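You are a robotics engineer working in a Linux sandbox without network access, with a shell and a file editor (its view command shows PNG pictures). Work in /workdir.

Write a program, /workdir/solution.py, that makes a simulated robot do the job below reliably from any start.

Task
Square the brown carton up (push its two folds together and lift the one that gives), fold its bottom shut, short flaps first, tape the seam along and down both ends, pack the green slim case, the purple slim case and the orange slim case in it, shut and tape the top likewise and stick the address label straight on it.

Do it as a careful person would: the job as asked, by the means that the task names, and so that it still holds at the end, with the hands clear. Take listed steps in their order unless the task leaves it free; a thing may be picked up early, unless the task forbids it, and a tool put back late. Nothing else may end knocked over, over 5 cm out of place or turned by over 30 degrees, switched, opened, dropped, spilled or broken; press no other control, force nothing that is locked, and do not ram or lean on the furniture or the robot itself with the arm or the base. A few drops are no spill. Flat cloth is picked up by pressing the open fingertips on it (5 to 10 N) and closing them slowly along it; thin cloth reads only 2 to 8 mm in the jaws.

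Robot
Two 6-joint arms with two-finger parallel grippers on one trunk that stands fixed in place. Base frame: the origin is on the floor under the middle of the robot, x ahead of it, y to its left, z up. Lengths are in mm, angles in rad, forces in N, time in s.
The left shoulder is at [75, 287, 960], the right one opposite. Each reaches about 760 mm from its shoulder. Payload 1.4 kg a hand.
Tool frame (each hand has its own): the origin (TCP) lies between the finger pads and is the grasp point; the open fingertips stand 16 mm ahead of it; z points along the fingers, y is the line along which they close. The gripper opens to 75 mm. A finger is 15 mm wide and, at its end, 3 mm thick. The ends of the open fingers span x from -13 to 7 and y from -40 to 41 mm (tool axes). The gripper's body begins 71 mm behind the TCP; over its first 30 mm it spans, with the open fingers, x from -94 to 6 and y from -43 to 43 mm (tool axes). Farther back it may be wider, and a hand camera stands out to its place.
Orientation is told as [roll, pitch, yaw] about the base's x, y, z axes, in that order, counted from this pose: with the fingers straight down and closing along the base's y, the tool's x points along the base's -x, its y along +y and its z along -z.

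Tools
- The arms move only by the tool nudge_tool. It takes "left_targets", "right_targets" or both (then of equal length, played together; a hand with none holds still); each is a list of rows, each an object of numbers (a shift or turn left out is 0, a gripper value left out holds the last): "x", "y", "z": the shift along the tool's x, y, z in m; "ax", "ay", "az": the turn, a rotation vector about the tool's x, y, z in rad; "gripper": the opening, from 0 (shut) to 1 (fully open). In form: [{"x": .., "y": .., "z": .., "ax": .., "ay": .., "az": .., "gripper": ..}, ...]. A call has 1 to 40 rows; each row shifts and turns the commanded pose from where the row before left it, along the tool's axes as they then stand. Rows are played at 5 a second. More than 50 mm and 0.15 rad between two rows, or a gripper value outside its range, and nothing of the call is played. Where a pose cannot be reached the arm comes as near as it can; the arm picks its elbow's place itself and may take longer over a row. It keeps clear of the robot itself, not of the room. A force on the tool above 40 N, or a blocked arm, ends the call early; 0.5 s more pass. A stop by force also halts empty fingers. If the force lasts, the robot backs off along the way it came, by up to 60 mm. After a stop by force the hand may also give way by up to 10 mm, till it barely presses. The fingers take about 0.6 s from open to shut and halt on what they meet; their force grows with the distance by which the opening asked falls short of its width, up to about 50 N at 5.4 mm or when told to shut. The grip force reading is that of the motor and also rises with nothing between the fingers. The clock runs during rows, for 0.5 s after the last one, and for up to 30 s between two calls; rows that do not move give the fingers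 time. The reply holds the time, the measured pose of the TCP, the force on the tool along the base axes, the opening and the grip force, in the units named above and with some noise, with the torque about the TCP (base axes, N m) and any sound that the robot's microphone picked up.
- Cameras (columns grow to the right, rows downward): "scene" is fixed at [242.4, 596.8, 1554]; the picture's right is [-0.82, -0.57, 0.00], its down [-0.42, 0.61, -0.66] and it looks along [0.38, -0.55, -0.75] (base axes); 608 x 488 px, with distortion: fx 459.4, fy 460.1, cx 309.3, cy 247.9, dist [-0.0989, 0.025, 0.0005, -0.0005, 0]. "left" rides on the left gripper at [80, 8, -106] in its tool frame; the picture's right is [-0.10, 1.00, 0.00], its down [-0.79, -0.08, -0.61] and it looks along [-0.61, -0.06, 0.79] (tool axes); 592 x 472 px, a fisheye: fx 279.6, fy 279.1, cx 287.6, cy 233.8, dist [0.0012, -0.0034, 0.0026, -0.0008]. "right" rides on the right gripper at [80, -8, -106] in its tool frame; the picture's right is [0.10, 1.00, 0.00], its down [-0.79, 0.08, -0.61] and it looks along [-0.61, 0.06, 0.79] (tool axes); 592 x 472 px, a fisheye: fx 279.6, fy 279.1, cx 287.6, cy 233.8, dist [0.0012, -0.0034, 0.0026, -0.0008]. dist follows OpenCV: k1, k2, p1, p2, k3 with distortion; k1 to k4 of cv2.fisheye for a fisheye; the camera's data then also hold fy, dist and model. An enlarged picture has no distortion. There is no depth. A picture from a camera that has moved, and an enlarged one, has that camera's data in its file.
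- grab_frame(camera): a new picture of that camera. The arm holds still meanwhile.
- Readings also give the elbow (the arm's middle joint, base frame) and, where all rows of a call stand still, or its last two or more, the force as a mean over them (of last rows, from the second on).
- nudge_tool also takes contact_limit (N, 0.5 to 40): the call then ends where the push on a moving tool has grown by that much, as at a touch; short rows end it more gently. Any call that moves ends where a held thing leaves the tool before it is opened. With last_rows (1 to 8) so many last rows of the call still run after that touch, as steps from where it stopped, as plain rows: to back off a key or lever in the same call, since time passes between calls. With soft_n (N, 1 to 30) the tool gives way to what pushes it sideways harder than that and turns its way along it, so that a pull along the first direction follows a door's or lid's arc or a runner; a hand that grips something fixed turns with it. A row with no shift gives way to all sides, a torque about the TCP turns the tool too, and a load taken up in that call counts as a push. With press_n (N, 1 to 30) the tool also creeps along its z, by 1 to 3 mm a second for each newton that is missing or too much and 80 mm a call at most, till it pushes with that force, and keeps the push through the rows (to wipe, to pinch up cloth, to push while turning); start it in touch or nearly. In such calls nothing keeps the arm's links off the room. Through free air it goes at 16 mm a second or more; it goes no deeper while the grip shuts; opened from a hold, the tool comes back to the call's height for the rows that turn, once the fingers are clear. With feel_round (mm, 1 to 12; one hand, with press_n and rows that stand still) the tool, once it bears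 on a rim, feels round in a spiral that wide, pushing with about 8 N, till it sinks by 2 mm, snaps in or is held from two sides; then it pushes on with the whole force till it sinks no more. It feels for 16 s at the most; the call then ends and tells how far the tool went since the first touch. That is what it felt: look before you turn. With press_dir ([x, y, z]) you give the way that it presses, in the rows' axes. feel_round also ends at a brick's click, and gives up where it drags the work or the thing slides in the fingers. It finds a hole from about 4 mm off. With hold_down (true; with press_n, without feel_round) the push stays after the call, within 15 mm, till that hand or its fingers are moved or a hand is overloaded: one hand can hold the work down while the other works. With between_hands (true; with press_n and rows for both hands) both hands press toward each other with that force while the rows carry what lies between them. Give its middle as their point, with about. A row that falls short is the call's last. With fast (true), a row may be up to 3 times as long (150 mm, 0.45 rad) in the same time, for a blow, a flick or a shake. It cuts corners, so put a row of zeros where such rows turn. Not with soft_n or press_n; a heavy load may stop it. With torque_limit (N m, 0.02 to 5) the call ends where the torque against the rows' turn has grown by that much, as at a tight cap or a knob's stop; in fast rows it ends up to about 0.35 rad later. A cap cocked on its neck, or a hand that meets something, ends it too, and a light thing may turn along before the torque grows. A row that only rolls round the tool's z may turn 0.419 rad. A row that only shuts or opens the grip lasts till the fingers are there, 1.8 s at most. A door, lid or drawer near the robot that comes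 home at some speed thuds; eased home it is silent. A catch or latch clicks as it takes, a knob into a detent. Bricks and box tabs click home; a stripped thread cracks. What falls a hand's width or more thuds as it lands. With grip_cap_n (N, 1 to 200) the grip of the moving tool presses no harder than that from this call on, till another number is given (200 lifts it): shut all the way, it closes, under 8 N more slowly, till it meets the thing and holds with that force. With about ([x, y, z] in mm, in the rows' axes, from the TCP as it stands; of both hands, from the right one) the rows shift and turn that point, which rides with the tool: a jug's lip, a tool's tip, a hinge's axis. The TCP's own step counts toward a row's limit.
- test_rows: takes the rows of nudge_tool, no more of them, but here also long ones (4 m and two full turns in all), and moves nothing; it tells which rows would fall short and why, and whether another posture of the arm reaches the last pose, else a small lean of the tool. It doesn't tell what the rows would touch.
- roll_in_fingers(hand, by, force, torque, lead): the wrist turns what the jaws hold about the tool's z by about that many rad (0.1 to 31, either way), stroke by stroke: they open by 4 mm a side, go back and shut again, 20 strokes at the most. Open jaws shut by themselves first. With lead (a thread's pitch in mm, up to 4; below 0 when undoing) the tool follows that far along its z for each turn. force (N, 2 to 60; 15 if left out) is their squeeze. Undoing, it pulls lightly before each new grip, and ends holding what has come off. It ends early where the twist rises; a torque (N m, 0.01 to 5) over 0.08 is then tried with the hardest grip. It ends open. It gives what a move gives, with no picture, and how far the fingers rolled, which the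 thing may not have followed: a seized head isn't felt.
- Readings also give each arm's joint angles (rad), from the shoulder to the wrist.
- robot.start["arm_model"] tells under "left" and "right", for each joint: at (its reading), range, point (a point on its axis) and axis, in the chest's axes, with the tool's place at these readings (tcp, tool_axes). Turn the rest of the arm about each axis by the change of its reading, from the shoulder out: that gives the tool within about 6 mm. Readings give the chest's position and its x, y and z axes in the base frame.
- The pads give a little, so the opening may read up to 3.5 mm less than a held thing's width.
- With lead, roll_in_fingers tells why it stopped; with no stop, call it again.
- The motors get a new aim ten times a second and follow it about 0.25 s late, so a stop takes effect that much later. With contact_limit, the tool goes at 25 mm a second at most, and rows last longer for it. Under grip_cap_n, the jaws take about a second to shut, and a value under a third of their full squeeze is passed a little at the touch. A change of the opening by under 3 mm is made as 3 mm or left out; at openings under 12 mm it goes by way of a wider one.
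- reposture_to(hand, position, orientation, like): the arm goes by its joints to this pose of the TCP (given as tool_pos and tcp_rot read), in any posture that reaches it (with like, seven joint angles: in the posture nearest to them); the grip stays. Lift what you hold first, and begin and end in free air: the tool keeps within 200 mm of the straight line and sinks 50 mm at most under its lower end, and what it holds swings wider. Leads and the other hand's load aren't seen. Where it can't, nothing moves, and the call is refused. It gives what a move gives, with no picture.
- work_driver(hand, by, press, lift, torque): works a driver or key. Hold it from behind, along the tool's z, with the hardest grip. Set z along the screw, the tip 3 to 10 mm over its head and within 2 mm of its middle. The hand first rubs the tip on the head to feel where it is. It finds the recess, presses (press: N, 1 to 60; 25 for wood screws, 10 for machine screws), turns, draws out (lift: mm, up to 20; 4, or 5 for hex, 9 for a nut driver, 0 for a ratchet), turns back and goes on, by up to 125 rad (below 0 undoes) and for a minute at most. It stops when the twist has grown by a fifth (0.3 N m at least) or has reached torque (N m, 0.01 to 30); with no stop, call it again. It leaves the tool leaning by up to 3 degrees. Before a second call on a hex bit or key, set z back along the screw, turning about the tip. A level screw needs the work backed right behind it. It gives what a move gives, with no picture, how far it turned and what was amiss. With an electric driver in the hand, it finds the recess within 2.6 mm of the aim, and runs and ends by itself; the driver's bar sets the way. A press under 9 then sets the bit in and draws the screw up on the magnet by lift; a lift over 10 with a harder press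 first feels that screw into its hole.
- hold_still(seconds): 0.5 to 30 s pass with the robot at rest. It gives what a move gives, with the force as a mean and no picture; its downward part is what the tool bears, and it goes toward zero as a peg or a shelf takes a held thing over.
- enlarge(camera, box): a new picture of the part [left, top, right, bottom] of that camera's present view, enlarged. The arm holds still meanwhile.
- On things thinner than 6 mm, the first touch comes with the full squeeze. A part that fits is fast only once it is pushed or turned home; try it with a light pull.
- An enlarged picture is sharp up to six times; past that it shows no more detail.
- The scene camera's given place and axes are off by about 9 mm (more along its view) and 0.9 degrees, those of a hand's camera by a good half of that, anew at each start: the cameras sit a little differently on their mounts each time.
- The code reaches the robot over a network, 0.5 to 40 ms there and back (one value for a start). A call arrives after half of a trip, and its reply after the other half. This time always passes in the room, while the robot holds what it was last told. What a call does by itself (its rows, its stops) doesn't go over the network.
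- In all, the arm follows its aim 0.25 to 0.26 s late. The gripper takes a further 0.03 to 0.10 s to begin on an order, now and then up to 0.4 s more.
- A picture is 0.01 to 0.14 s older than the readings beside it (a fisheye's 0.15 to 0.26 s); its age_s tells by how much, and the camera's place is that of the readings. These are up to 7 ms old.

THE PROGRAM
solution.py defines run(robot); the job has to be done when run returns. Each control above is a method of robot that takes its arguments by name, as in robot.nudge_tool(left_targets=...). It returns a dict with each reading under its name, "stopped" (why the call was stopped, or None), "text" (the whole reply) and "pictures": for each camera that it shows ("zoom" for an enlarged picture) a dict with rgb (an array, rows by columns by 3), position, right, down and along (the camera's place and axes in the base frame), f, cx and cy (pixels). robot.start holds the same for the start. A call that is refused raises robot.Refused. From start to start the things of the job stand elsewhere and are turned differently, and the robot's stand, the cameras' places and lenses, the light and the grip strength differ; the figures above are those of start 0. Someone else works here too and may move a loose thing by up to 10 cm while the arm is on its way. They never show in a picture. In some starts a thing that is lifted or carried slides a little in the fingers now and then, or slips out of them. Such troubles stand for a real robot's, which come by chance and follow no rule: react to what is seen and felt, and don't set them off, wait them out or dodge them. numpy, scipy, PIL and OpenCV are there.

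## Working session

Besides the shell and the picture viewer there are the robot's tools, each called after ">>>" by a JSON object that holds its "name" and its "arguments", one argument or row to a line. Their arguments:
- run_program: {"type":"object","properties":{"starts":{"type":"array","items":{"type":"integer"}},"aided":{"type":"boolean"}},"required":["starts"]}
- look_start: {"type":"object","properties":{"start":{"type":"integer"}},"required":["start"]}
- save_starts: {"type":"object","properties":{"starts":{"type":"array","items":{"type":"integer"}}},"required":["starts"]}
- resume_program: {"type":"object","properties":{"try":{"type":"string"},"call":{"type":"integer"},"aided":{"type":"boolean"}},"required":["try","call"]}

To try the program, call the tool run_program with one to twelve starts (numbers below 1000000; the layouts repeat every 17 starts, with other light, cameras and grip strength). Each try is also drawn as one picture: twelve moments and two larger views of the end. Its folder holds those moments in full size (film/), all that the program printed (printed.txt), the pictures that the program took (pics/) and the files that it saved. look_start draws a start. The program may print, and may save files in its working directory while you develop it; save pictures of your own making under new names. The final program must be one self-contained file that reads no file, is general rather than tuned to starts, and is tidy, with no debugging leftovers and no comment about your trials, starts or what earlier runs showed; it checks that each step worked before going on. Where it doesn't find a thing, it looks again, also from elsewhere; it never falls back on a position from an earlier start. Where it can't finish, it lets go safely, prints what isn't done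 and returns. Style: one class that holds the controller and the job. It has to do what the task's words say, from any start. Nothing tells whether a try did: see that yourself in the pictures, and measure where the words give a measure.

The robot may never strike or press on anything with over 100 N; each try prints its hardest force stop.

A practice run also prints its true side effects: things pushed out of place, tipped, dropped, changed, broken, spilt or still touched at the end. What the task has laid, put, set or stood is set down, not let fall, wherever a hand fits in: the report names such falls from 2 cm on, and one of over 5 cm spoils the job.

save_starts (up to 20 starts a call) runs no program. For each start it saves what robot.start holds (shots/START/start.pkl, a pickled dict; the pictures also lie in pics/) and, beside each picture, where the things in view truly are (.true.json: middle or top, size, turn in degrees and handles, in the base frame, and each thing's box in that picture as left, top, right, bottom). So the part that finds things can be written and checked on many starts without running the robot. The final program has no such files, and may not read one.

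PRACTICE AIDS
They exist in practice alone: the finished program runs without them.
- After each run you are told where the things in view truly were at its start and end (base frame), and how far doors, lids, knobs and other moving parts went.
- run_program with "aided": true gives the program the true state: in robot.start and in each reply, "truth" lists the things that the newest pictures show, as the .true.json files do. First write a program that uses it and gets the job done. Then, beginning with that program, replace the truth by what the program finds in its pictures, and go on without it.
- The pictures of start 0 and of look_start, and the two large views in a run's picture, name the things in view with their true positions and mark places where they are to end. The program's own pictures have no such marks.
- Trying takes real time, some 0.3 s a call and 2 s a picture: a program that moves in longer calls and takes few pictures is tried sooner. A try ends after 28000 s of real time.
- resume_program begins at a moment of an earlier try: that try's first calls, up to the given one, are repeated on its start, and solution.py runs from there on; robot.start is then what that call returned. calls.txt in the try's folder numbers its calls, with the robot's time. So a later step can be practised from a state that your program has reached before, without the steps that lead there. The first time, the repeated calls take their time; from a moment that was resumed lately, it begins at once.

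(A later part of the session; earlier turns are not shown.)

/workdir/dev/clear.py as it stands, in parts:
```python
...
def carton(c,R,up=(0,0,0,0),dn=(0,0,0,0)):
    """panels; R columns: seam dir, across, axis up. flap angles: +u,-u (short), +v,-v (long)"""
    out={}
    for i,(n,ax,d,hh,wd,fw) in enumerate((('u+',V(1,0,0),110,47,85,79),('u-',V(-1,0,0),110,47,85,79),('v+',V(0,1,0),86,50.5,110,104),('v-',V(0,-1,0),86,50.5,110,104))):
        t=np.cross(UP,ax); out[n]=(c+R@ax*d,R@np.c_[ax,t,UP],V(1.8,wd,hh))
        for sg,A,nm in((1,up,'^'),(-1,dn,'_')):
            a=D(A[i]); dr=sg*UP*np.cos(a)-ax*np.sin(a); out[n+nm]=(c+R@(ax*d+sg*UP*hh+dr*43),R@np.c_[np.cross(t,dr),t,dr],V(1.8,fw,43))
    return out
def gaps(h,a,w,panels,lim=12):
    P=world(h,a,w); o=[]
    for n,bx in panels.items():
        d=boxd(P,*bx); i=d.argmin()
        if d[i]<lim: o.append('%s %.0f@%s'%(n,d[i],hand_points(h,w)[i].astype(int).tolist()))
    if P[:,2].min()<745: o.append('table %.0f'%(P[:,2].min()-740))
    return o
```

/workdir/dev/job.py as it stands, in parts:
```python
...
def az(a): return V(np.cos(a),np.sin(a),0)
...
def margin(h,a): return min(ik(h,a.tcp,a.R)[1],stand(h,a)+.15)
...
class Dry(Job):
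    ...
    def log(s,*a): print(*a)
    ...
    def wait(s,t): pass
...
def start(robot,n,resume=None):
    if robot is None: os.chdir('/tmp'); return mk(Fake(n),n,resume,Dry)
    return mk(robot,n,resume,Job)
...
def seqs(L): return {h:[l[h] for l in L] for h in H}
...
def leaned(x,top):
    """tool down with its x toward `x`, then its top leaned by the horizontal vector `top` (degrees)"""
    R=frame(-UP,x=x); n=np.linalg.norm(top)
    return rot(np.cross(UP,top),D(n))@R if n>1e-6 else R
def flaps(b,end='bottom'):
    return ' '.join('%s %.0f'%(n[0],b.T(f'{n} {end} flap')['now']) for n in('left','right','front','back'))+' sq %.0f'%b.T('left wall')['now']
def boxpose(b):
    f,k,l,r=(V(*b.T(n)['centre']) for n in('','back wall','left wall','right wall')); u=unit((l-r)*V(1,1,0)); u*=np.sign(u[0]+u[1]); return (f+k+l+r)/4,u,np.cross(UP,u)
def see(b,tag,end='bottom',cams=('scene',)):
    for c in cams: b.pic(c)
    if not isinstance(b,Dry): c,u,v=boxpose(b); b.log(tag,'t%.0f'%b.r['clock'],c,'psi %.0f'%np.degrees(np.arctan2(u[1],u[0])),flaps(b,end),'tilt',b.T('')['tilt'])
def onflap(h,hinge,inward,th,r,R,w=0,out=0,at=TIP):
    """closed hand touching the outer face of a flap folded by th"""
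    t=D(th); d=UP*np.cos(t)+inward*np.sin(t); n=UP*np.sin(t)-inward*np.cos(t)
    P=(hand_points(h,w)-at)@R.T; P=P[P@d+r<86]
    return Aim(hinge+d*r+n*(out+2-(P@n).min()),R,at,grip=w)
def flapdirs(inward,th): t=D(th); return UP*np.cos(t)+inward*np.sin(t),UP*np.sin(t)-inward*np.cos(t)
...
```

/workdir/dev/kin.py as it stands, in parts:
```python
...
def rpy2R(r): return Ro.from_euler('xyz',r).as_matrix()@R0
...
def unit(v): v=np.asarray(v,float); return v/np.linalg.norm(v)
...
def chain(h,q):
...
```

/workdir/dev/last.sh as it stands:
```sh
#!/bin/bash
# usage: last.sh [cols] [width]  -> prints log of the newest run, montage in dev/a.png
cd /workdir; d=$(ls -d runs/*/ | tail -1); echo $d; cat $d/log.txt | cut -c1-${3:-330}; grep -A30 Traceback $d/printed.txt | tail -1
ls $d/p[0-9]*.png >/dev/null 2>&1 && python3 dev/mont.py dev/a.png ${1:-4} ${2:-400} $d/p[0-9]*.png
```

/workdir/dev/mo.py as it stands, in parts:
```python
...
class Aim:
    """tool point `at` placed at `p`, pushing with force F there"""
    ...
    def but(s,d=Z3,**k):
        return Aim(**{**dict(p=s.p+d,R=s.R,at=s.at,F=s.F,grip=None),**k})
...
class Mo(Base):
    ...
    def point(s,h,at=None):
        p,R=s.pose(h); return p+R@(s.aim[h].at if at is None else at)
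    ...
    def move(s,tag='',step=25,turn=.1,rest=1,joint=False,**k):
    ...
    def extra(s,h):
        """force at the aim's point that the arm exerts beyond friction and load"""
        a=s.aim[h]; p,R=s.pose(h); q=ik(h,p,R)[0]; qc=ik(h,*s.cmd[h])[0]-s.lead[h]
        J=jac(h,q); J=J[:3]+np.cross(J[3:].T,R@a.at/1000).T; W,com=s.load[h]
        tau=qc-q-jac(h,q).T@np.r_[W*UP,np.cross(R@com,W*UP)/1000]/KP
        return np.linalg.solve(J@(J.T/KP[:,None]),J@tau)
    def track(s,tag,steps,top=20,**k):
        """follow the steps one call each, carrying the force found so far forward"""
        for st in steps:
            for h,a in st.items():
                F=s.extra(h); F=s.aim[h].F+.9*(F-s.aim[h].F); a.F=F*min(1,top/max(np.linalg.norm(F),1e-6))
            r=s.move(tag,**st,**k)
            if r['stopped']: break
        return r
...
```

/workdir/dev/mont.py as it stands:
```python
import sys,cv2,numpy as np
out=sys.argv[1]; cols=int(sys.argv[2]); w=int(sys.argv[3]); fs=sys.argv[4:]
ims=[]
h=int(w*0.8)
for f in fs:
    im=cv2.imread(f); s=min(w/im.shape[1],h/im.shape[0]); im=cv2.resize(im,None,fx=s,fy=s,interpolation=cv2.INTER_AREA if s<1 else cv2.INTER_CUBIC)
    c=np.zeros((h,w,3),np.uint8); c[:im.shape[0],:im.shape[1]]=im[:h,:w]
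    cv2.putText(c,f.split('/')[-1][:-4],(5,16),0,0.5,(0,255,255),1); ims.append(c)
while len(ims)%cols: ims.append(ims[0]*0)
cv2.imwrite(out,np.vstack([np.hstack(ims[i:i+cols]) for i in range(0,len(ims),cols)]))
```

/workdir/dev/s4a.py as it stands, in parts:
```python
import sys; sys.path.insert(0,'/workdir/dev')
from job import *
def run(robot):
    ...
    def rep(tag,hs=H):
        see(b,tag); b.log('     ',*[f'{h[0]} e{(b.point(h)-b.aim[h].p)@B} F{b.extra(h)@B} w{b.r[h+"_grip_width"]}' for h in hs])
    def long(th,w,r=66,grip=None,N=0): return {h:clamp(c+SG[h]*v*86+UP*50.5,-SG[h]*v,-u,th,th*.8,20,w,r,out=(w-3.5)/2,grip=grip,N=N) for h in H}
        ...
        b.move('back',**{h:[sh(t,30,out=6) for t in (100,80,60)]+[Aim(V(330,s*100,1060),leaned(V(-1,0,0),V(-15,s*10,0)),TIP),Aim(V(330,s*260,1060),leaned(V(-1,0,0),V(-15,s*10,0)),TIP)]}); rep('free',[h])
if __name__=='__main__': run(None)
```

View /workdir/runs/053_start4/film.png

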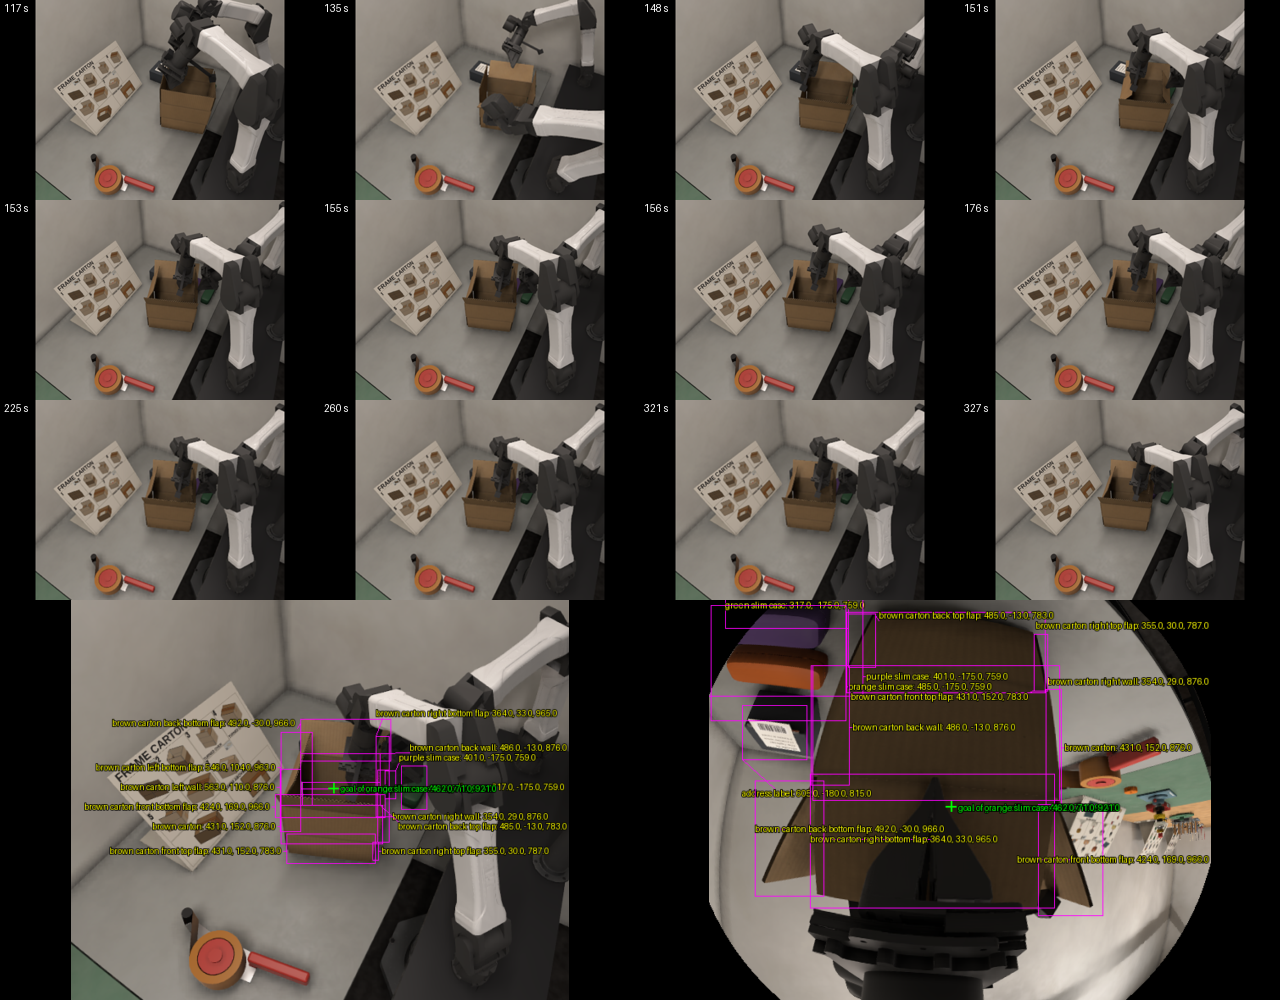

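```bash
cd /workdir; ls runs/053_start4 runs/053_start4/film; cat runs/053_start4/calls.txt | tail -45 | cut -c1-150
```

```text
runs/053_start4:
calls.txt
film
film.png
hist.pkl
log.txt
p095_scene.pkl
p095_scene.png
p097_scene.pkl
p097_scene.png
p099_scene.pkl
p099_scene.png
p101_scene.pkl
p101_scene.png
p103_scene.pkl
p103_scene.png
p105_scene.pkl
p105_scene.png
p107_scene.pkl
p107_scene.png
p109_scene.pkl
p109_scene.png
p114_scene.pkl
p114_scene.png
p120_scene.pkl
p120_scene.png
p127_scene.pkl
p127_scene.png
pics
printed.txt
solution.py

runs/053_start4/film:
00_117s.png
01_135s.png
02_148s.png
03_151s.png
04_153s.png
05_155s.png
06_156s.png
07_176s.png
08_225s.png
09_260s.png
10_321s.png
11_327s.png
87 137.2 s nudge_tool
88 138.5 s nudge_tool
89 139.9 s nudge_tool
90 139.9 s grab_frame
91 142.3 s nudge_tool
92 146.0 s nudge_tool
93 147.2 s nudge_tool
94 148.1 s nudge_tool
95 148.1 s grab_frame
96 149.5 s nudge_tool
97 149.6 s grab_frame
98 150.6 s nudge_tool
99 150.6 s grab_frame
100 151.6 s nudge_tool
101 151.6 s grab_frame
102 152.6 s nudge_tool
103 152.6 s grab_frame
104 153.6 s nudge_tool
105 153.7 s grab_frame
106 154.6 s nudge_tool
107 154.7 s grab_frame
108 156.3 s nudge_tool
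109 156.3 s grab_frame
110 158.1 s nudge_tool
111 159.1 s nudge_tool
112 174.6 s hold_still
113 176.2 s nudge_tool
114 176.2 s grab_frame
115 178.0 s nudge_tool
116 178.9 s nudge_tool
117 209.5 s hold_still
118 225.0 s hold_still
119 226.6 s nudge_tool
120 226.6 s grab_frame
121 228.4 s nudge_tool
122 229.4 s nudge_tool
123 259.9 s hold_still
124 290.5 s hold_still
125 321.0 s hold_still
126 322.6 s nudge_tool
127 322.6 s grab_frame
128 324.4 s nudge_tool
129 325.3 s nudge_tool
130 326.5 s nudge_tool
131 327.4 s nudge_tool
```

```bash
cd /workdir
cat >> dev/job.py <<'E'
def fold(b,spec,angles,r=60,k=.8,tag='fold',**kw):
    """spec[h]=(hinge,inward,R(th)); push the flaps along their normals, learning the force"""
    bias=b.mem.setdefault('bias',{h:0. for h in H})
    for th in angles:
        A={}
        for h,(hg,inw,Rf) in spec.items():
            n=flapdirs(inw,th)[1]; a=onflap(h,hg,inw,th,r,Rf(th)); a.F=-n*np.clip(k*.53*D(th)/r*1000+bias[h],0,24); A[h]=a
        b.move(tag,**A,**kw)
        for h,(hg,inw,Rf) in spec.items():
            n=flapdirs(inw,th)[1]; bias[h]+=.7*np.clip((A[h].F-b.extra(h))@n,-4,4)
E
cat > solution.py <<'E'
import sys; sys.path.insert(0,'/workdir/dev')
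from job import *
def run(robot):
    b=start(robot,4,('052_start4',91)); b.quiet=True
    c,u,v=boxpose(b); B=np.c_[u,v,UP]
    def rep(tag,hs=H):
        see(b,tag); b.log('     ',*[f'{h[0]} e{(b.point(h)-b.aim[h].p)@B} F{b.extra(h)@B}' for h in hs])
    Rf=dict(left=lambda th:leaned(v,-u*np.interp(th,[0,90,130],[18,5,0])+v*np.interp(th,[0,130],[25,12])),right=lambda th:leaned(-u,-u*np.interp(th,[0,90,130],[50,45,36])-v*np.interp(th,[60,130],[0,10])))
    spec={h:(c+SG[h]*u*108+UP*47,-SG[h]*u,Rf[h]) for h in H}
    def short(th,out=0,r=60):
        o={h:onflap(h,*spec[h][:2],th,r,Rf[h](th),out=out) for h in H}
        for h in H:
            if not robot and out==0: print(th,h,'m%.2f'%margin(h,o[h]),gaps(h,o[h],0,carton(c,B,(th,th,-25,-25))),np.linalg.norm(np.subtract(*[chain(k,ik(k,o[k].tcp,o[k].R)[0])[0][3:5] for k in H]),axis=1))
        return o
    if not robot:
        for th in (0,30,60,90,110,130): short(th)
        return
    S=short(0,16); b.move('over',left=S['left'].but(UP*45,grip=0,R=leaned(v,-u*28+v*28)),right=S['right'].but(UP*45,grip=0)); b.move('down',**S)
    for L in ((8,16,25),(35,45),(55,65),(78,90,90)): fold(b,spec,L); rep('held %d'%L[-1])
    for hold in (0,15,45,90):
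        while hold>0: b.wait(min(hold,30)); hold-=30
        fold(b,spec,(90,)); rep('held')
        b.move('back',**seqs([short(t,6) for t in (75,55,35)])); rep('free')
        b.mem['bias']={h:-5 for h in H}; fold(b,spec,(55,70,80,90,90))
    for L in ((100,110),(120,120)): fold(b,spec,L); rep('held %d'%L[-1])
    b.wait(20); rep('waited')
    b.move('back',**seqs([short(t,6) for t in (100,80,60)])); rep('free')
if __name__=='__main__': run(None)
E
python3 solution.py
```

```text
0 left m0.62 ['u+^ -1@[7, -11, -22]'] [320.6 302. ]
0 right m0.92 ['u-^ -2@[-5, 0, 16]'] [320.6 302. ]
30 left m0.56 ['u+^ -2@[7, -2, 16]'] [259.4 231.5]
30 right m0.99 ['u-^ -2@[-5, 0, 16]'] [259.4 231.5]
60 left m0.51 ['u+^ -1@[7, -2, 16]'] [226.8 195.1]
60 right m1.04 ['u-^ -1@[7, 0, 16]'] [226.8 195.1]
90 left m0.50 ['u+^ 0@[7, -2, 16]'] [220.9 182.8]
90 right m1.02 ['u-^ 0@[7, -2, 16]'] [220.9 182.8]
110 left m0.48 ['u+^ 1@[7, 2, 16]', 'v+^ 6@[85, -4, -110]'] [211.5 173.9]
110 right m1.07 [] [211.5 173.9]
130 left m0.43 ['u+^ 1@[7, 2, 16]', 'v+^ 3@[85, 20, -110]'] [190.3 154.9]
130 right m1.04 [] [190.3 154.9]
```

```bash
cd /workdir; sed -i 's/P=P\[P@d+r<86\]/P=P[abs(P@d+r-43)<43]/' dev/job.py; python3 solution.py | tail -6
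```

```text
90 left m0.50 ['u+^ 0@[7, -2, 16]'] [220.9 182.8]
90 right m1.02 ['u-^ 0@[7, -2, 16]'] [220.9 182.8]
110 left m0.48 ['u+^ 1@[7, 2, 16]', 'v+^ 6@[85, -4, -110]'] [217.4 179.5]
110 right m1.00 ['u-^ 1@[7, -2, 16]'] [217.4 179.5]
130 left m0.43 ['u+^ 1@[7, 2, 16]', 'v+^ 3@[85, 20, -110]'] [226.3 189.5]
130 right m0.92 ['u-^ 1@[7, -2, 16]'] [226.3 189.5]
```

>>> {"name": "resume_program", "arguments": {
  "try": "052_start4",
  "call": 91,
  "aided": true
}}

```text
start 4: the program ran to its end; ended at 369 s after 68 calls; force stops 0; side effects: none; picture: runs/054_start4/film.png
truly, at the start (base frame, mm): brown carton middle [435.0, 235.0, 742.0], turned -90.0 degrees; green slim case middle [317.0, -175.0, 759.0], turned -90.0 degrees; brown carton inside top [390.0, 235.0, 828.0], turned -90.0 degrees; purple slim case middle [401.0, -175.0, 759.0], turned -90.0 degrees; orange slim case middle [485.0, -175.0, 759.0], turned -90.0 degrees; address label middle [605.0, -180.0, 815.0], turned -90.0 degrees; brown carton right bottom flap middle [345.0, 40.0, 745.0], turned to -0.0 degrees (shut 90.0, open 0.0); brown carton back bottom flap middle [341.0, 65.0, 752.0], turned to 0.0 degrees (shut 90.0, open 0.0); brown carton back wall middle [435.0, 65.0, 752.0], turned to 178.0 degrees (shut 90.0, open 0.0); brown carton front bottom flap middle [341.0, 235.0, 742.0], turned to 0.0 degrees (shut 90.0, open 0.0); brown carton left bottom flap middle [345.0, 260.0, 749.0], turned to 0.0 degrees (shut 90.0, open 0.0); brown carton back top flap middle [529.0, 65.0, 752.0], turned to 0.0 degrees (shut 90.0, open 0.0); brown carton left wall middle [435.0, 260.0, 749.0], turned to 2.0 degrees (shut 90.0, open 0.0); label feeder middle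 [631.0, -180.0, 777.0], turned -90.0 degrees; brown carton front top flap middle [529.0, 235.0, 742.0], turned to 0.0 degrees (shut 90.0, open 0.0); brown carton left top flap middle [525.0, 260.0, 749.0], turned to 0.0 degrees (shut 90.0, open 0.0)
truly, at the end (base frame, mm): brown carton middle [423.0, 123.0, 876.0], turned -142.0 degrees; green slim case middle [320.0, -200.0, 759.0], turned -99.0 degrees; brown carton inside top [476.0, 55.0, 921.0], turned -142.0 degrees; purple slim case middle [411.0, -186.0, 759.0], turned -100.0 degrees; orange slim case middle [485.0, -175.0, 759.0], turned -90.0 degrees; address label middle [605.0, -180.0, 815.0], turned -90.0 degrees; brown carton right bottom flap middle [376.0, -21.0, 966.0], turned to 2.8 degrees (shut 90.0, open 0.0); brown carton front bottom flap middle [410.0, 139.0, 965.0], turned to -27.8 degrees (shut 90.0, open 0.0); brown carton left bottom flap middle [524.0, 101.0, 954.0], turned to 45.4 degrees (shut 90.0, open 0.0); brown carton right wall middle [375.0, -23.0, 876.0], turned to 79.1 degrees (shut 90.0, open 0.0); brown carton back bottom flap middle [515.0, -45.0, 966.0], turned to -25.7 degrees (shut 90.0, open 0.0); brown carton back wall middle [503.0, -31.0, 876.0], turned to 100.9 degrees (shut 90.0, open 0.0); brown carton left wall middle [551.0, 115.0, 876.0], turned to 79.1 degrees (shut 90.0, open 0.0); brown carton right top flap middle [375.0, -22.0, 787.0], turned to -0.1 degrees (shut 90.0, open 0.0); brown carton front top flap middle [423.0, 123.0, 783.0], turned to 0.5 degrees (shut 90.0, open 0.0); brown carton back top flap middle [503.0, -30.0, 783.0], turned to 0.5 degrees (shut 90.0, open 0.0)
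truly, parts that move: brown carton right bottom flap turns from 90 (shut) to 0 (open) degrees: -0 at the start, -0 to 12.6 on the way, 2.8 at the end; brown carton back bottom flap turns from 90 (shut) to 0 (open) degrees: 0 at the start, -25.7 to 0 on the way, -25.7 at the end; brown carton back wall turns from 90 (shut) to 0 (open) degrees: 178 at the start, 91.6 to 178 on the way, 100.9 at the end; brown carton front bottom flap turns from 90 (shut) to 0 (open) degrees: 0 at the start, -33.6 to 0 on the way, -27.8 at the end; brown carton left bottom flap turns from 90 (shut) to 0 (open) degrees: 0 at the start, 0 to 75 on the way, 45.4 at the end; brown carton back top flap turns from 90 (shut) to 0 (open) degrees: 0 at the start, 0 to 1.1 on the way, 0.5 at the end; brown carton left wall turns from 90 (shut) to 0 (open) degrees: 2 at the start, 2 to 88.4 on the way, 79.1 at the end; brown carton front top flap turns from 90 (shut) to 0 (open) degrees: 0 at the start, -8.8 to 1.3 on the way, 0.5 at the end
```

```bash
cd /workdir; dev/last.sh 5 320 | grep -v " T "
```

```text
runs/054_start4/
held 25 t150 [391.5  34.2 876. ] psi 26 l 30 r 13 f -25 b -26 sq 88 tilt 90
      l e[ 4.7  4.5 -4.3] F[-5.2 -0.3 -0.5] r e[ -8.7  -6.1 -12.1] F[ 5.   0.4 -0.4]
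held 45 t152 [409.8  18.8 876. ] psi 38 l 61 r 8 f -31 b -26 sq 71 tilt 90
      l e[-7.1  8.1 -8.4] F[-3.7 -0.7 -2.8] r e[-14.4  -6.1 -21.9] F[ 4.1 -0.3 -0.1]
held 65 t154 [410.2  18.2 876. ] psi 38 l 63 r 6 f -33 b -26 sq 71 tilt 90
      l e[5.  7.6 4. ] F[-3.6 -1.6 -8.3] r e[-28.4  -7.1 -27.1] F[ 5.9 -0.2 -2.5]
held 90 t157 [426.2  11.8 876. ] psi 38 l 71 r 8 f -34 b -26 sq 77 tilt 90
      l e[22.2 -8.7 17.9] F[ -1.3  -0.8 -20.2] r e[-31.1 -18.3 -16.6] F[  7.3   2.  -18.3]
held t158 [427.5  12.8 876. ] psi 38 l 72 r 8 f -34 b -26 sq 78 tilt 90
      l e[21.9 -8.1 13.9] F[ -1.5  -0.6 -21.1] r e[-31.2 -18.1 -17.3] F[  6.8   1.7 -20.9]
free t161 [428.8  23.  876. ] psi 38 l 51 r 3 f -28 b -26 sq 76 tilt 90
      l e[5.3 0.4 1.2] F[-0.9 -0.1  0.1] r e[ 2.4 -0.4  3.3] F[-0.1  0.2 -0.6]
held t182 [454.   43.5 876. ] psi 38 l 45 r 3 f -28 b -26 sq 83 tilt 90
      l e[-15.5  23.1 -42.5] F[-0.9  0.3 -2.5] r e[-25.3 -12.6 -36.9] F[-1.3 -0.7  0.6]
free t184 [454.   43.5 876. ] psi 38 l 45 r 3 f -28 b -26 sq 83 tilt 90
      l e[-1.1 -0.5 -3.5] F[-0.1  0.4  1. ] r e[ 3.  -0.4  3.1] F[-0.5  0.2 -0.3]
held t237 [454.   43.5 876. ] psi 38 l 45 r 3 f -28 b -26 sq 83 tilt 90
      l e[-0.9  1.6 -3.1] F[-0.  -0.   0.9] r e[ -5.1  -4.6 -11.8] F[-1.3 -0.2  3.2]
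free t238 [454.   43.5 876. ] psi 38 l 45 r 3 f -28 b -26 sq 83 tilt 90
      l e[ 0.3 -0.9  0.2] F[-0.1  0.2  0. ] r e[ 0.6 -0.6  3.9] F[ 0.9  0.4 -1.4]
held t336 [454.   43.5 876. ] psi 38 l 45 r 3 f -28 b -26 sq 83 tilt 90
      l e[-0.5  0.5 -2.4] F[-0.1  0.1 -0.2] r e[ -7.5  -5.4 -15.5] F[-1.4 -0.3  4. ]
free t337 [454.   43.5 876. ] psi 38 l 45 r 3 f -28 b -26 sq 83 tilt 90
      l e[ 2.2 -2.3  1.4] F[-0.3  0.3 -0. ] r e[ 2.5 -1.1  1.9] F[-0.6  0.2 -0.1]
held 110 t344 [458.2  46.2 876. ] psi 38 l 45 r 4 f -28 b -26 sq 80 tilt 90
      l e[-1.6  0.2 -4.9] F[ 0.8  0.3 -0.6] r e[-5.4 -0.6 -5.6] F[-0.3 -0.2 -1. ]
held 120 t346 [461.2  46.5 876. ] psi 38 l 45 r 6 f -29 b -26 sq 80 tilt 90
      l e[ 2.5  0.5 -0.2] F[ 0.8 -0.1 -1.8] r e[-6.   1.4 -2.8] F[ 0.1 -0.2 -2.4]
waited t367 [462.2  46.5 876. ] psi 38 l 45 r 5 f -29 b -26 sq 79 tilt 90
      l e[ 4.5  0.4 -0.1] F[ 0.5 -0.1 -1.8] r e[-10.4  -1.2 -11.1] F[-0.8 -0.7  0.2]
free t369 [463.  46. 876.] psi 38 l 45 r 3 f -28 b -26 sq 79 tilt 90
      l e[-1.7 -0.1 -1.9] F[0.2 0.2 0.5] r e[-0.4 -2.6 -2.8] F[-0.5  0.2  0.8]
```

```bash
cd /workdir; cat > /tmp/a.py <<'E'
import sys; sys.path.insert(0,'/workdir/dev')
from job import *
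for run in ('053_start4','054_start4'):
  hist=pickle.load(open(f'/workdir/runs/{run}/hist.pkl','rb'))
  for e in hist:
    if e['n']>91 and e['n']<112 and e['tag']=='pic':
        T=e['truth']; g=lambda n:V(*T['brown carton '+n]['centre'])
        out=[e['n']]
        for h,n in(('left','left'),('right','right')):
            p=V(*e['r'][h+'_tool_pos'])+rpy2R(e['r'][h+'_tcp_rot'])@TIP
            w=g(n+' wall'); f=g(n+' bottom flap'); hg=w+UP*47; d=unit(f-hg)
            t=unit(V(*T['brown carton']['centre'])-g('back wall')); nn=np.cross(t,d)*SG[h]
            out+=[h,np.round([(p-hg)@d,(p-hg)@t,(p-hg)@nn],0),T['brown carton '+n+' bottom flap']['now']]
        print(*out)
E
python3 /tmp/a.py; python3 dev/mont.py dev/a.png 3 520 runs/054_start4/p097_scene.png runs/054_start4/p100_scene.png runs/054_start4/p103_scene.png; ls runs/054_start4/*.png | head -5
```

```text
95 left [63. -2. 16.] 9.4 right [63. -3.  2.] 7.4
97 left [61. -1.  3.] 28.5 right [57.  0.  1.] 14.9
99 left [75. -5.  2.] 39.3 right [61.  2. -0.] 32.7
101 left [ 89.  -6. -95.] 24.2 right [61.  2.  2.] 15.6
103 left [  76.   -1. -123.] 24.2 right [35. -3.  1.] 15.7
105 left [  59.   -8. -128.] 24.2 right [10. -2.  2.] 16.0
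107 left [  59.   -8. -126.] 24.2 right [ 8. -3.  2.] 16.0
109 left [ 93. -13. -77.] 24.2 right [42. -6. 38.] 16.0
97 left [59. -2.  2.] 30.4 right [44. 11.  1.] 12.6
100 left [75. -3.  2.] 61.3 right [23. 55.  0.] 8.3
103 left [76. -3.  0.] 63.1 right [ 4. 54.  1.] 6.5
107 left [75.  0. -2.] 70.8 right [-7. 56.  1.] 8.3
109 left [75.  1. -4.] 72.2 right [-8. 55.  2.] 8.5
111 left [82. -4.  6.] 50.8 right [57. 65. 10.] 2.8
runs/054_start4/film.png
runs/054_start4/p097_scene.png
runs/054_start4/p100_scene.png
runs/054_start4/p103_scene.png
runs/054_start4/p107_scene.png
```

View /workdir/dev/a.png

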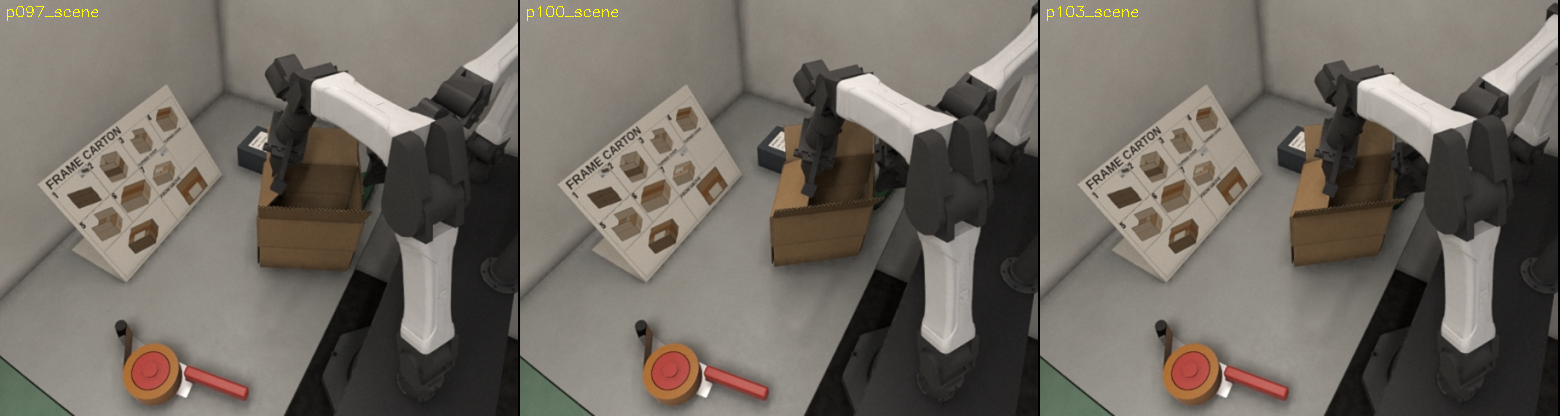

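```bash
cd /workdir
cat >> dev/job.py <<'E'
SK=unit(V(-45,0,-49))
def hookR(inward,beta,a=0,l=0):
    """the fingers' sloping side rises inward at beta; a: its swing to the side, l: roll about it"""
    side=np.cross(UP,inward); s=unit(inward*np.cos(D(beta))+UP*np.sin(D(beta))+side*np.tan(D(a)))
    y=unit(np.cross(UP,s)); Y=V(0,1,0)
    return rot(s,D(l))@np.c_[s,y,np.cross(s,y)]@np.c_[SK,Y,np.cross(SK,Y)].T
def hook(hinge,inward,th,R,d,N=0,out=0):
    """flap edge d from the tip along the sloping side; the tip on the face once that is flatter"""
    dr,n=flapdirs(inward,th); s=R@SK; p=hinge+dr*86+n*2-s*d; t=np.cross(UP,inward); p=p-t*((p-hinge)@t)*.5
    p=p+n*max(0,2-(p-hinge)@n)
    return Aim(p+UP*out,R,V(-5,0,16),-UP*N,0)
E
cat > /tmp/a.py <<'E'
import sys; sys.path.insert(0,'/workdir/dev')
from job import *
print(hookR(V(1,0,0),47.4).round(2))
for psi in (0,19,35):
 for zc in (876,790):
  c=V(381,35,zc); u=az(D(psi)); v=np.cross(UP,u); B=np.c_[u,v,UP]
  for s in(-1,1):
   for h in H:
    res=[]
    for a in range(-30,31,10):
      for l in range(-40,41,10):
        m=min(margin(h,hook(c+s*u*108+UP*47,-s*u,th,hookR(-s*u,be,a,l),d)) for th,be,d in((0,15,35),(45,15,28),(80,15,20),(90,35,18),(130,47,18)))
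        res.append((min(m,.25)-.002*(abs(a)+abs(l)),round(m,2),a,l))
    print(psi,zc,s,h,max(res)[1:])
E
python3 /tmp/a.py
```

```text
[[-1.  0. -0.]
 [ 0.  1.  0.]
 [ 0.  0. -1.]]
0 876 -1 left (np.float64(0.26), 30, -30)
0 876 -1 right (np.float64(0.35), -30, 30)
0 876 1 left (np.float64(0.26), 30, 20)
0 876 1 right (np.float64(0.24), -20, -30)
0 790 -1 left (np.float64(0.28), 30, -10)
0 790 -1 right (np.float64(0.28), -30, 10)
0 790 1 left (np.float64(0.26), 30, 20)
0 790 1 right (np.float64(0.37), -30, -20)
19 876 -1 left (np.float64(0.3), 30, -10)
19 876 -1 right (np.float64(-0.03), -30, 40)
19 876 1 left (np.float64(0.33), 20, 10)
19 876 1 right (np.float64(0.21), -30, -40)
19 790 -1 left (np.float64(0.28), 10, -10)
19 790 -1 right (np.float64(0.26), -30, 40)
19 790 1 left (np.float64(0.28), 20, 0)
19 790 1 right (np.float64(0.21), -30, -40)
35 876 -1 left (np.float64(0.41), 10, -20)
35 876 -1 right (np.float64(-0.64), -30, 20)
35 876 1 left (np.float64(0.34), 10, 10)
35 876 1 right (np.float64(0.01), -30, -40)
35 790 -1 left (np.float64(0.35), 0, -10)
35 790 -1 right (np.float64(-0.39), -30, 20)
35 790 1 left (np.float64(0.36), 10, 0)
35 790 1 right (np.float64(0.01), -30, -40)
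```

```bash
cd /workdir; cat > solution.py <<'E'
import sys; sys.path.insert(0,'/workdir/dev')
from job import *
def run(robot):
    b=start(robot,4,('052_start4',91)); b.quiet=True; h='left'
    for s,a,l in((-1,20,-15),(1,15,10)):
        c,u,v=boxpose(b); B=np.c_[u,v,UP]; inw=-s*u; hg=c+s*u*108+UP*47-np.cross(UP,inw)*a*.8
        def rep(tag):
            see(b,tag); nm='left' if s>0 else 'right'; w=V(*b.T(nm+' wall')['centre'])+UP*47; dr,n=flapdirs(inw,b.T(nm+' bottom flap')['now']); p=b.point(h)-w
            b.log('     ',f'e{(b.point(h)-b.aim[h].p)@B} F{b.extra(h)@B} r{p@dr:.0f} n{p@n:.0f}')
        def at(th,N=0,out=0,be=None):
            be=be or np.interp(th,[80,100,130],[15,40,52]); k=np.interp(th,[80,110],[1,.3])
            A=hook(hg,inw,th,hookR(inw,be,a*k,l*k),np.interp(th,[0,70],[36,20]),N,out)
            if th>90: A.F=A.F-inw*N*.2
            if not robot and not out: print(s,th,'m%.2f'%margin(h,A),gaps(h,A,0,carton(c,B,(th,90,-25,-25) if s>0 else (9,th,-25,-25))))
            return {h:A}
        b.move('over',**at(5,out=45),joint=True); b.move('down',**at(5,out=6)); b.move('press',**at(10,4)); rep('10')
        b.move('fold',**seqs([at(20,4),at(35,4.5)]),step=12); rep('35')
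        b.move('fold',**seqs([at(50,5),at(65,6)]),step=12); rep('65')
        b.move('fold',**seqs([at(80,8),at(90,9.5)]),step=12); rep('90')
        if s<0:
          for hold in (0,15,45,90):
            b.track('fold',[at(90)])
            while hold>0: b.wait(min(hold,30)); hold-=30
            rep('held')
            b.move('back',**seqs([at(t,0,8) for t in (80,60,40)])); rep('free')
            b.move('fold',**seqs([at(50,2),at(65,5),at(80,8),at(90,9.5)]),step=12)
        b.move('fold',**seqs([at(100,10.5),at(112,11.5)]),step=12); rep('112')
        b.move('fold',**seqs([at(125,12)]),step=12); rep('125'); b.wait(20); rep('waited')
        b.move('back',**seqs([at(t,0,8,be=45) for t in (110,90,70)]+[at(70,0,90,be=30)])); rep('free')
if __name__=='__main__': run(None)
E
python3 solution.py | grep -E "^-?1 |!!" | sort -u -k1,1n -k2,2n
```

```text
-1 10 m0.27 ['u-^ 0@[-31, 7, -12]']
-1 20 m0.24 ['u-^ 1@[-23, -5, -4]']
-1 35 m0.21 ['u-^ -0@[-23, 5, -4]']Traceback (most recent call last):
  File "/workdir/solution.py", line 30, in <module>
    if __name__=='__main__': run(None)
                             ~~~^^^^^^
  File "/workdir/solution.py", line 17, in run
    b.move('fold',**seqs([at(20,4),at(35,4.5)]),step=12); rep('35')
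                    ~~~~^^^^^^^^^^^^^^^^^^^^^^^
  File "/workdir/dev/job.py", line 80, in seqs
    def seqs(L): return {h:[l[h] for l in L] for h in H}
                            ~^^^
KeyError: 'right'
```

```bash
cd /workdir; sed -i 's/def seqs(L): return {h:\[l\[h\] for l in L\] for h in H}/def seqs(L): return {h:[l[h] for l in L] for h in L[0]}/' dev/job.py; python3 solution.py | grep -E "^-?1 |!!" | sort -u -k1,1n -k2,2n
```

```text
-1 10 m0.27 ['u-^ 0@[-31, 7, -12]']
-1 20 m0.24 ['u-^ 1@[-23, -5, -4]']
-1 35 m0.21 ['u-^ -0@[-23, 5, -4]']
-1 50 m0.20 ['u-^ 2@[-23, 5, -4]']
-1 65 m0.22 ['u+^ 7@[-97, -44, -90]', 'u-^ 0@[-14, 4, 6]']
-1 80 m0.27 ['u+^ 2@[-97, -44, -90]', 'u-^ -1@[-5, 2, 16]']
-1 90 m0.27 ['u+^ 8@[-97, -44, -90]', 'u-^ -0@[-5, 2, 16]']
-1 100 m0.31 ['u-^ -0@[7, 2, 16]']
-1 112 m0.34 ['u-^ -1@[1, 2, 16]']
-1 125 m0.46 ['u-^ -2@[1, -2, 16]']
   !! margin back left -0.06 [0.56, 0.56, 0.91, 1.59, 1.18, 1.14]Traceback (most recent call last):
  File "/workdir/solution.py", line 30, in <module>
    if __name__=='__main__': run(None)
                             ~~~^^^^^^
  File "/workdir/solution.py", line 29, in run
    b.move('back',**seqs([at(t,0,8,be=45) for t in (110,90,70)]+[at(70,0,90,be=30)])); rep('free')
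    ~~~~~~^^^^^^^^^^^^^^^^^^^^^^^^^^^^^^^^^^^^^^^^^^^^^^^^^^^^^^^^^^^^^^^^^^^^^^^^^^^
  File "/workdir/dev/mo.py", line 63, in move
    if worst<-0.03: raise RuntimeError('margin '+tag)
                    ^^^^^^^^^^^^^^^^^^^^^^^^^^^^^^^^^
RuntimeError: margin back
```

```bash
cd /workdir; sed -i 's/np.interp(th,\[80,100,130\],\[15,40,52\]); k=np.interp(th,\[80,110\],\[1,.3\])/np.interp(th,[45,65,80,100,130],[15,21,28,42,52]); k=np.interp(th,[80,110],[1,.5])/; s/at(t,0,8,be=45) for t in (110,90,70)\]+\[at(70,0,90,be=30)\]/at(t,0,8) for t in (110,90,70)]+[at(70,0,90)]/' solution.py;  python3 solution.py | grep -E "^-?1 |!!" | sort -u -k1,1n -k2,2n
```

```text
-1 10 m0.27 ['u-^ 0@[-31, 7, -12]']
-1 20 m0.24 ['u-^ 1@[-23, -5, -4]']
-1 35 m0.21 ['u-^ -0@[-23, 5, -4]']
-1 50 m0.21 ['u-^ 2@[-23, 5, -4]']
-1 65 m0.27 ['u-^ -0@[-14, 4, 6]']
-1 80 m0.36 ['u+^ 11@[-97, -44, -90]', 'u-^ -1@[-5, 2, 16]']
-1 90 m0.36 ['u-^ -0@[-5, 2, 16]']
-1 100 m0.38 ['u-^ -1@[7, 2, 16]']
-1 112 m0.41 ['u-^ -1@[1, 2, 16]']
-1 125 m0.51 ['u-^ -2@[1, -2, 16]']
   !! margin back left -0.09 [0.52, 0.6, 0.89, 1.63, 1.08, 1.08]Traceback (most recent call last):
  File "/workdir/solution.py", line 30, in <module>
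    if __name__=='__main__': run(None)
                             ~~~^^^^^^
  File "/workdir/solution.py", line 29, in run
    b.move('back',**seqs([at(t,0,8) for t in (110,90,70)]+[at(70,0,90)])); rep('free')
    ~~~~~~^^^^^^^^^^^^^^^^^^^^^^^^^^^^^^^^^^^^^^^^^^^^^^^^^^^^^^^^^^^^^^^
  File "/workdir/dev/mo.py", line 63, in move
    if worst<-0.03: raise RuntimeError('margin '+tag)
                    ^^^^^^^^^^^^^^^^^^^^^^^^^^^^^^^^^
RuntimeError: margin back
```

```bash
cd /workdir; sed -i 's/+\[at(70,0,90)\]/+[{h:Aim(c+UP*170+v*60-u*40,leaned(v,v*25-u*20),TIP)}]/' solution.py;  python3 solution.py | grep -E "^1 |!!" | sort -u -k1,1n -k2,2n
```

```text
1 10 m0.23 ['u+^ 2@[-23, -5, -4]']
1 20 m0.27 ['u+^ 0@[-23, -5, -4]']
1 35 m0.33 ['u+^ 1@[-23, 0, -4]']
1 50 m0.38 ['u+^ 2@[-14, -4, 6]']
1 65 m0.42 ['u+^ -1@[-14, -4, 6]']
1 80 m0.44 ['u+^ -1@[-5, -2, 16]']
1 90 m0.37 ['u+^ -0@[-5, -2, 16]']
1 100 m0.28 ['u+^ -0@[7, -2, 16]']
1 112 m0.19 ['u+^ -1@[1, 2, 16]']
1 125 m0.18 ['u+^ -2@[1, -2, 16]']
```

>>> {"name": "resume_program", "arguments": {
  "try": "052_start4",
  "call": 91,
  "aided": true
}}

```text
start 4: the program ran to its end; ended at 401 s after 62 calls; force stops 0; side effects: none; picture: runs/055_start4/film.png
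truly, at the start (base frame, mm): brown carton middle [435.0, 235.0, 742.0], turned -90.0 degrees; green slim case middle [317.0, -175.0, 759.0], turned -90.0 degrees; brown carton inside top [390.0, 235.0, 828.0], turned -90.0 degrees; purple slim case middle [401.0, -175.0, 759.0], turned -90.0 degrees; orange slim case middle [485.0, -175.0, 759.0], turned -90.0 degrees; address label middle [605.0, -180.0, 815.0], turned -90.0 degrees; brown carton right bottom flap middle [345.0, 40.0, 745.0], turned to -0.0 degrees (shut 90.0, open 0.0); brown carton back bottom flap middle [341.0, 65.0, 752.0], turned to 0.0 degrees (shut 90.0, open 0.0); brown carton back wall middle [435.0, 65.0, 752.0], turned to 178.0 degrees (shut 90.0, open 0.0); brown carton front bottom flap middle [341.0, 235.0, 742.0], turned to 0.0 degrees (shut 90.0, open 0.0); brown carton left bottom flap middle [345.0, 260.0, 749.0], turned to 0.0 degrees (shut 90.0, open 0.0); brown carton back top flap middle [529.0, 65.0, 752.0], turned to 0.0 degrees (shut 90.0, open 0.0); brown carton left wall middle [435.0, 260.0, 749.0], turned to 2.0 degrees (shut 90.0, open 0.0); label feeder middle [631.0, -180.0, 777.0], turned -90.0 degrees; brown carton front top flap middle [529.0, 235.0, 742.0], turned to 0.0 degrees (shut 90.0, open 0.0); brown carton left top flap middle [525.0, 260.0, 749.0], turned to 0.0 degrees (shut 90.0, open 0.0)
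truly, at the end (base frame, mm): brown carton middle [336.0, 110.0, 876.0], turned -162.0 degrees; green slim case middle [317.0, -175.0, 759.0], turned -90.0 degrees; brown carton inside top [363.0, 27.0, 921.0], turned -162.0 degrees; purple slim case middle [401.0, -175.0, 759.0], turned -90.0 degrees; orange slim case middle [485.0, -175.0, 759.0], turned -90.0 degrees; address label middle [605.0, -180.0, 815.0], turned -90.0 degrees; brown carton front bottom flap middle [330.0, 127.0, 966.0], turned to -25.1 degrees (shut 90.0, open 0.0); brown carton right bottom flap middle [293.0, 3.0, 935.0], turned to 73.7 degrees (shut 90.0, open 0.0); brown carton left bottom flap middle [427.0, 49.0, 937.0], turned to 71.4 degrees (shut 90.0, open 0.0); brown carton right wall middle [253.0, -9.0, 876.0], turned to 87.7 degrees (shut 90.0, open 0.0); brown carton back bottom flap middle [389.0, -75.0, 966.0], turned to -25.7 degrees (shut 90.0, open 0.0); brown carton back wall middle [384.0, -57.0, 876.0], turned to 92.3 degrees (shut 90.0, open 0.0); brown carton left wall middle [466.0, 61.0, 876.0], turned to 87.7 degrees (shut 90.0, open 0.0); brown carton right top flap middle [254.0, -8.0, 787.0], turned to 1.2 degrees (shut 90.0, open 0.0); brown carton front top flap middle [336.0, 109.0, 783.0], turned to 1.1 degrees (shut 90.0, open 0.0); brown carton back top flap middle [383.0, -57.0, 783.0], turned to 0.7 degrees (shut 90.0, open 0.0)
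truly, parts that move: brown carton right bottom flap turns from 90 (shut) to 0 (open) degrees: -0 at the start, -0.4 to 136.1 on the way, 73.7 at the end; brown carton back bottom flap turns from 90 (shut) to 0 (open) degrees: 0 at the start, -25.7 to 0 on the way, -25.7 at the end; brown carton back wall turns from 90 (shut) to 0 (open) degrees: 178 at the start, 87.9 to 178 on the way, 92.3 at the end; brown carton front bottom flap turns from 90 (shut) to 0 (open) degrees: 0 at the start, -25.1 to 0 on the way, -25.1 at the end; brown carton left bottom flap turns from 90 (shut) to 0 (open) degrees: 0 at the start, -0.5 to 134.4 on the way, 71.4 at the end; brown carton back top flap turns from 90 (shut) to 0 (open) degrees: 0 at the start, 0 to 2 on the way, 0.7 at the end; brown carton left wall turns from 90 (shut) to 0 (open) degrees: 2 at the start, 2 to 92.1 on the way, 87.7 at the end; brown carton front top flap turns from 90 (shut) to 0 (open) degrees: 0 at the start, -1.1 to 2.3 on the way, 1.1 at the end
```

```bash
cd /workdir; dev/last.sh 5 320 | grep -v " T " | paste - - | sed 's/ tilt 90//; s/  */ /g'
```

```text
runs/055_start4/	10 t148 [381.2 33.5 876. ] psi 20 l 0 r 2 f -25 b -26 sq 88
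 e[-5.6 1.7 8.3] F[ 0.3 -1.1 -6.2] r84 n22	35 t150 [382.5 33. 876. ] psi 19 l 0 r 28 f -25 b -26 sq 87
 e[-7.2 -0.5 11.4] F[ 0.7 -0.6 -7.1] r76 n19	65 t152 [381.8 35.2 876. ] psi 20 l 0 r 73 f -25 b -26 sq 87
 e[-4.9 1.7 -6.8] F[ 1.5 0.8 -3.6] r62 n6	90 t153 [387.5 39.5 876. ] psi 20 l 0 r 108 f -25 b -26 sq 92
 e[ -3.5 8.3 -16.8] F[ 1. 0.6 -4.1] r65 n6	held t154 [388.5 39.2 876. ] psi 20 l 0 r 107 f -25 b -26 sq 91
 e[ 0.6 7.5 -15.5] F[1.3 0.7 0.1] r67 n6	free t156 [387. 36. 876.] psi 20 l 0 r 58 f -25 b -26 sq 89
 e[ 0.4 0.2 -1.9] F[0.1 0.1 0.5] r59 n42	held t176 [395. 40.5 876. ] psi 21 l 0 r 106 f -25 b -26 sq 91
 e[ 2.7 7.2 -13.2] F[ 0.7 0.2 -1.5] r63 n6	free t178 [393. 38. 876.] psi 22 l 0 r 62 f -25 b -26 sq 89
 e[-0.7 2.9 -2.1] F[ 0.2 -0.6 0.4] r48 n50	held t228 [400.5 44.2 876. ] psi 21 l 0 r 107 f -25 b -26 sq 89
 e[ 2. 7.5 -12. ] F[ 0.9 -0.2 -2.7] r55 n6	free t230 [399. 41.5 876. ] psi 22 l 0 r 64 f -25 b -26 sq 88
 e[ 0.2 3.2 -1.6] F[-0.2 -0.8 0.1] r42 n54	held t325 [403.5 44. 876. ] psi 22 l 0 r 109 f -25 b -26 sq 91
 e[ 3.1 6.5 -13.2] F[ 0.8 0.4 -1.5] r53 n7	free t327 [401.5 41.5 876. ] psi 22 l 0 r 67 f -25 b -26 sq 89
 e[-0.1 1.7 -2.3] F[ 0.1 -0.3 0.5] r37 n56	112 t331 [383.8 38.8 876. ] psi 22 l 0 r 136 f -25 b -26 sq 91
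 e[-11.5 16.9 -25.1] F[-0.6 0.2 -2.6] r81 n8	125 t332 [341.5 24.5 876. ] psi 23 l 0 r 74 f -25 b -26 sq 90
 e[-19.3 27.1 -33.6] F[ 0. -0.2 0.4] r69 n-103	waited t353 [341.5 24.5 876. ] psi 23 l 0 r 74 f -25 b -26 sq 90
 e[-20.1 26.6 -33.1] F[ 0.1 -0.1 0.2] r68 n-103	free t360 [341.5 24.5 876. ] psi 23 l -0 r 74 f -25 b -26 sq 90
 e[-0.1 1.5 3.3] F[ 0.6 -0.8 -1.5] r143 n90	10 t366 [341.8 25. 876. ] psi 24 l 1 r 74 f -25 b -26 sq 90
 e[ 2. -2. 0.9] F[-0.7 0.4 -3.8] r77 n17	35 t368 [338.8 23.5 876. ] psi 23 l 21 r 74 f -25 b -26 sq 88
 e[ 8.6 -0.4 7. ] F[-2.2 0.1 -5. ] r72 n13	65 t370 [339.2 22.5 876. ] psi 23 l 65 r 74 f -25 b -26 sq 88
 e[-4.8 1.7 -4. ] F[ 1. -0.3 -5.6] r69 n-3	90 t371 [334.8 23.5 876. ] psi 23 l 96 r 74 f -25 b -26 sq 88
 e[ -6.5 5.6 -10.9] F[ 0. -0.1 -6.4] r74 n-2	112 t373 [333. 25.2 876. ] psi 23 l 128 r 84 f -25 b -26 sq 88
 e[ -0.7 9.3 -18.7] F[ 0.4 0.3 -4. ] r84 n6	125 t374 [334.8 26.5 876. ] psi 22 l 134 r 98 f -25 b -26 sq 88
 e[ -6.7 13.4 -24.8] F[ 1.3 0.4 -2.2] r104 n1	waited t395 [334.8 26.5 876. ] psi 22 l 134 r 99 f -25 b -26 sq 88
 e[ -7.3 13.2 -27.4] F[ 1.2 0.5 -1. ] r106 n-0	free t400 [359.8 26.2 876. ] psi 18 l 71 r 74 f -25 b -26 sq 88
 e[-0.6 0.8 3.9] F[ 0.8 -0.8 -1.9] r201 n66	
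```

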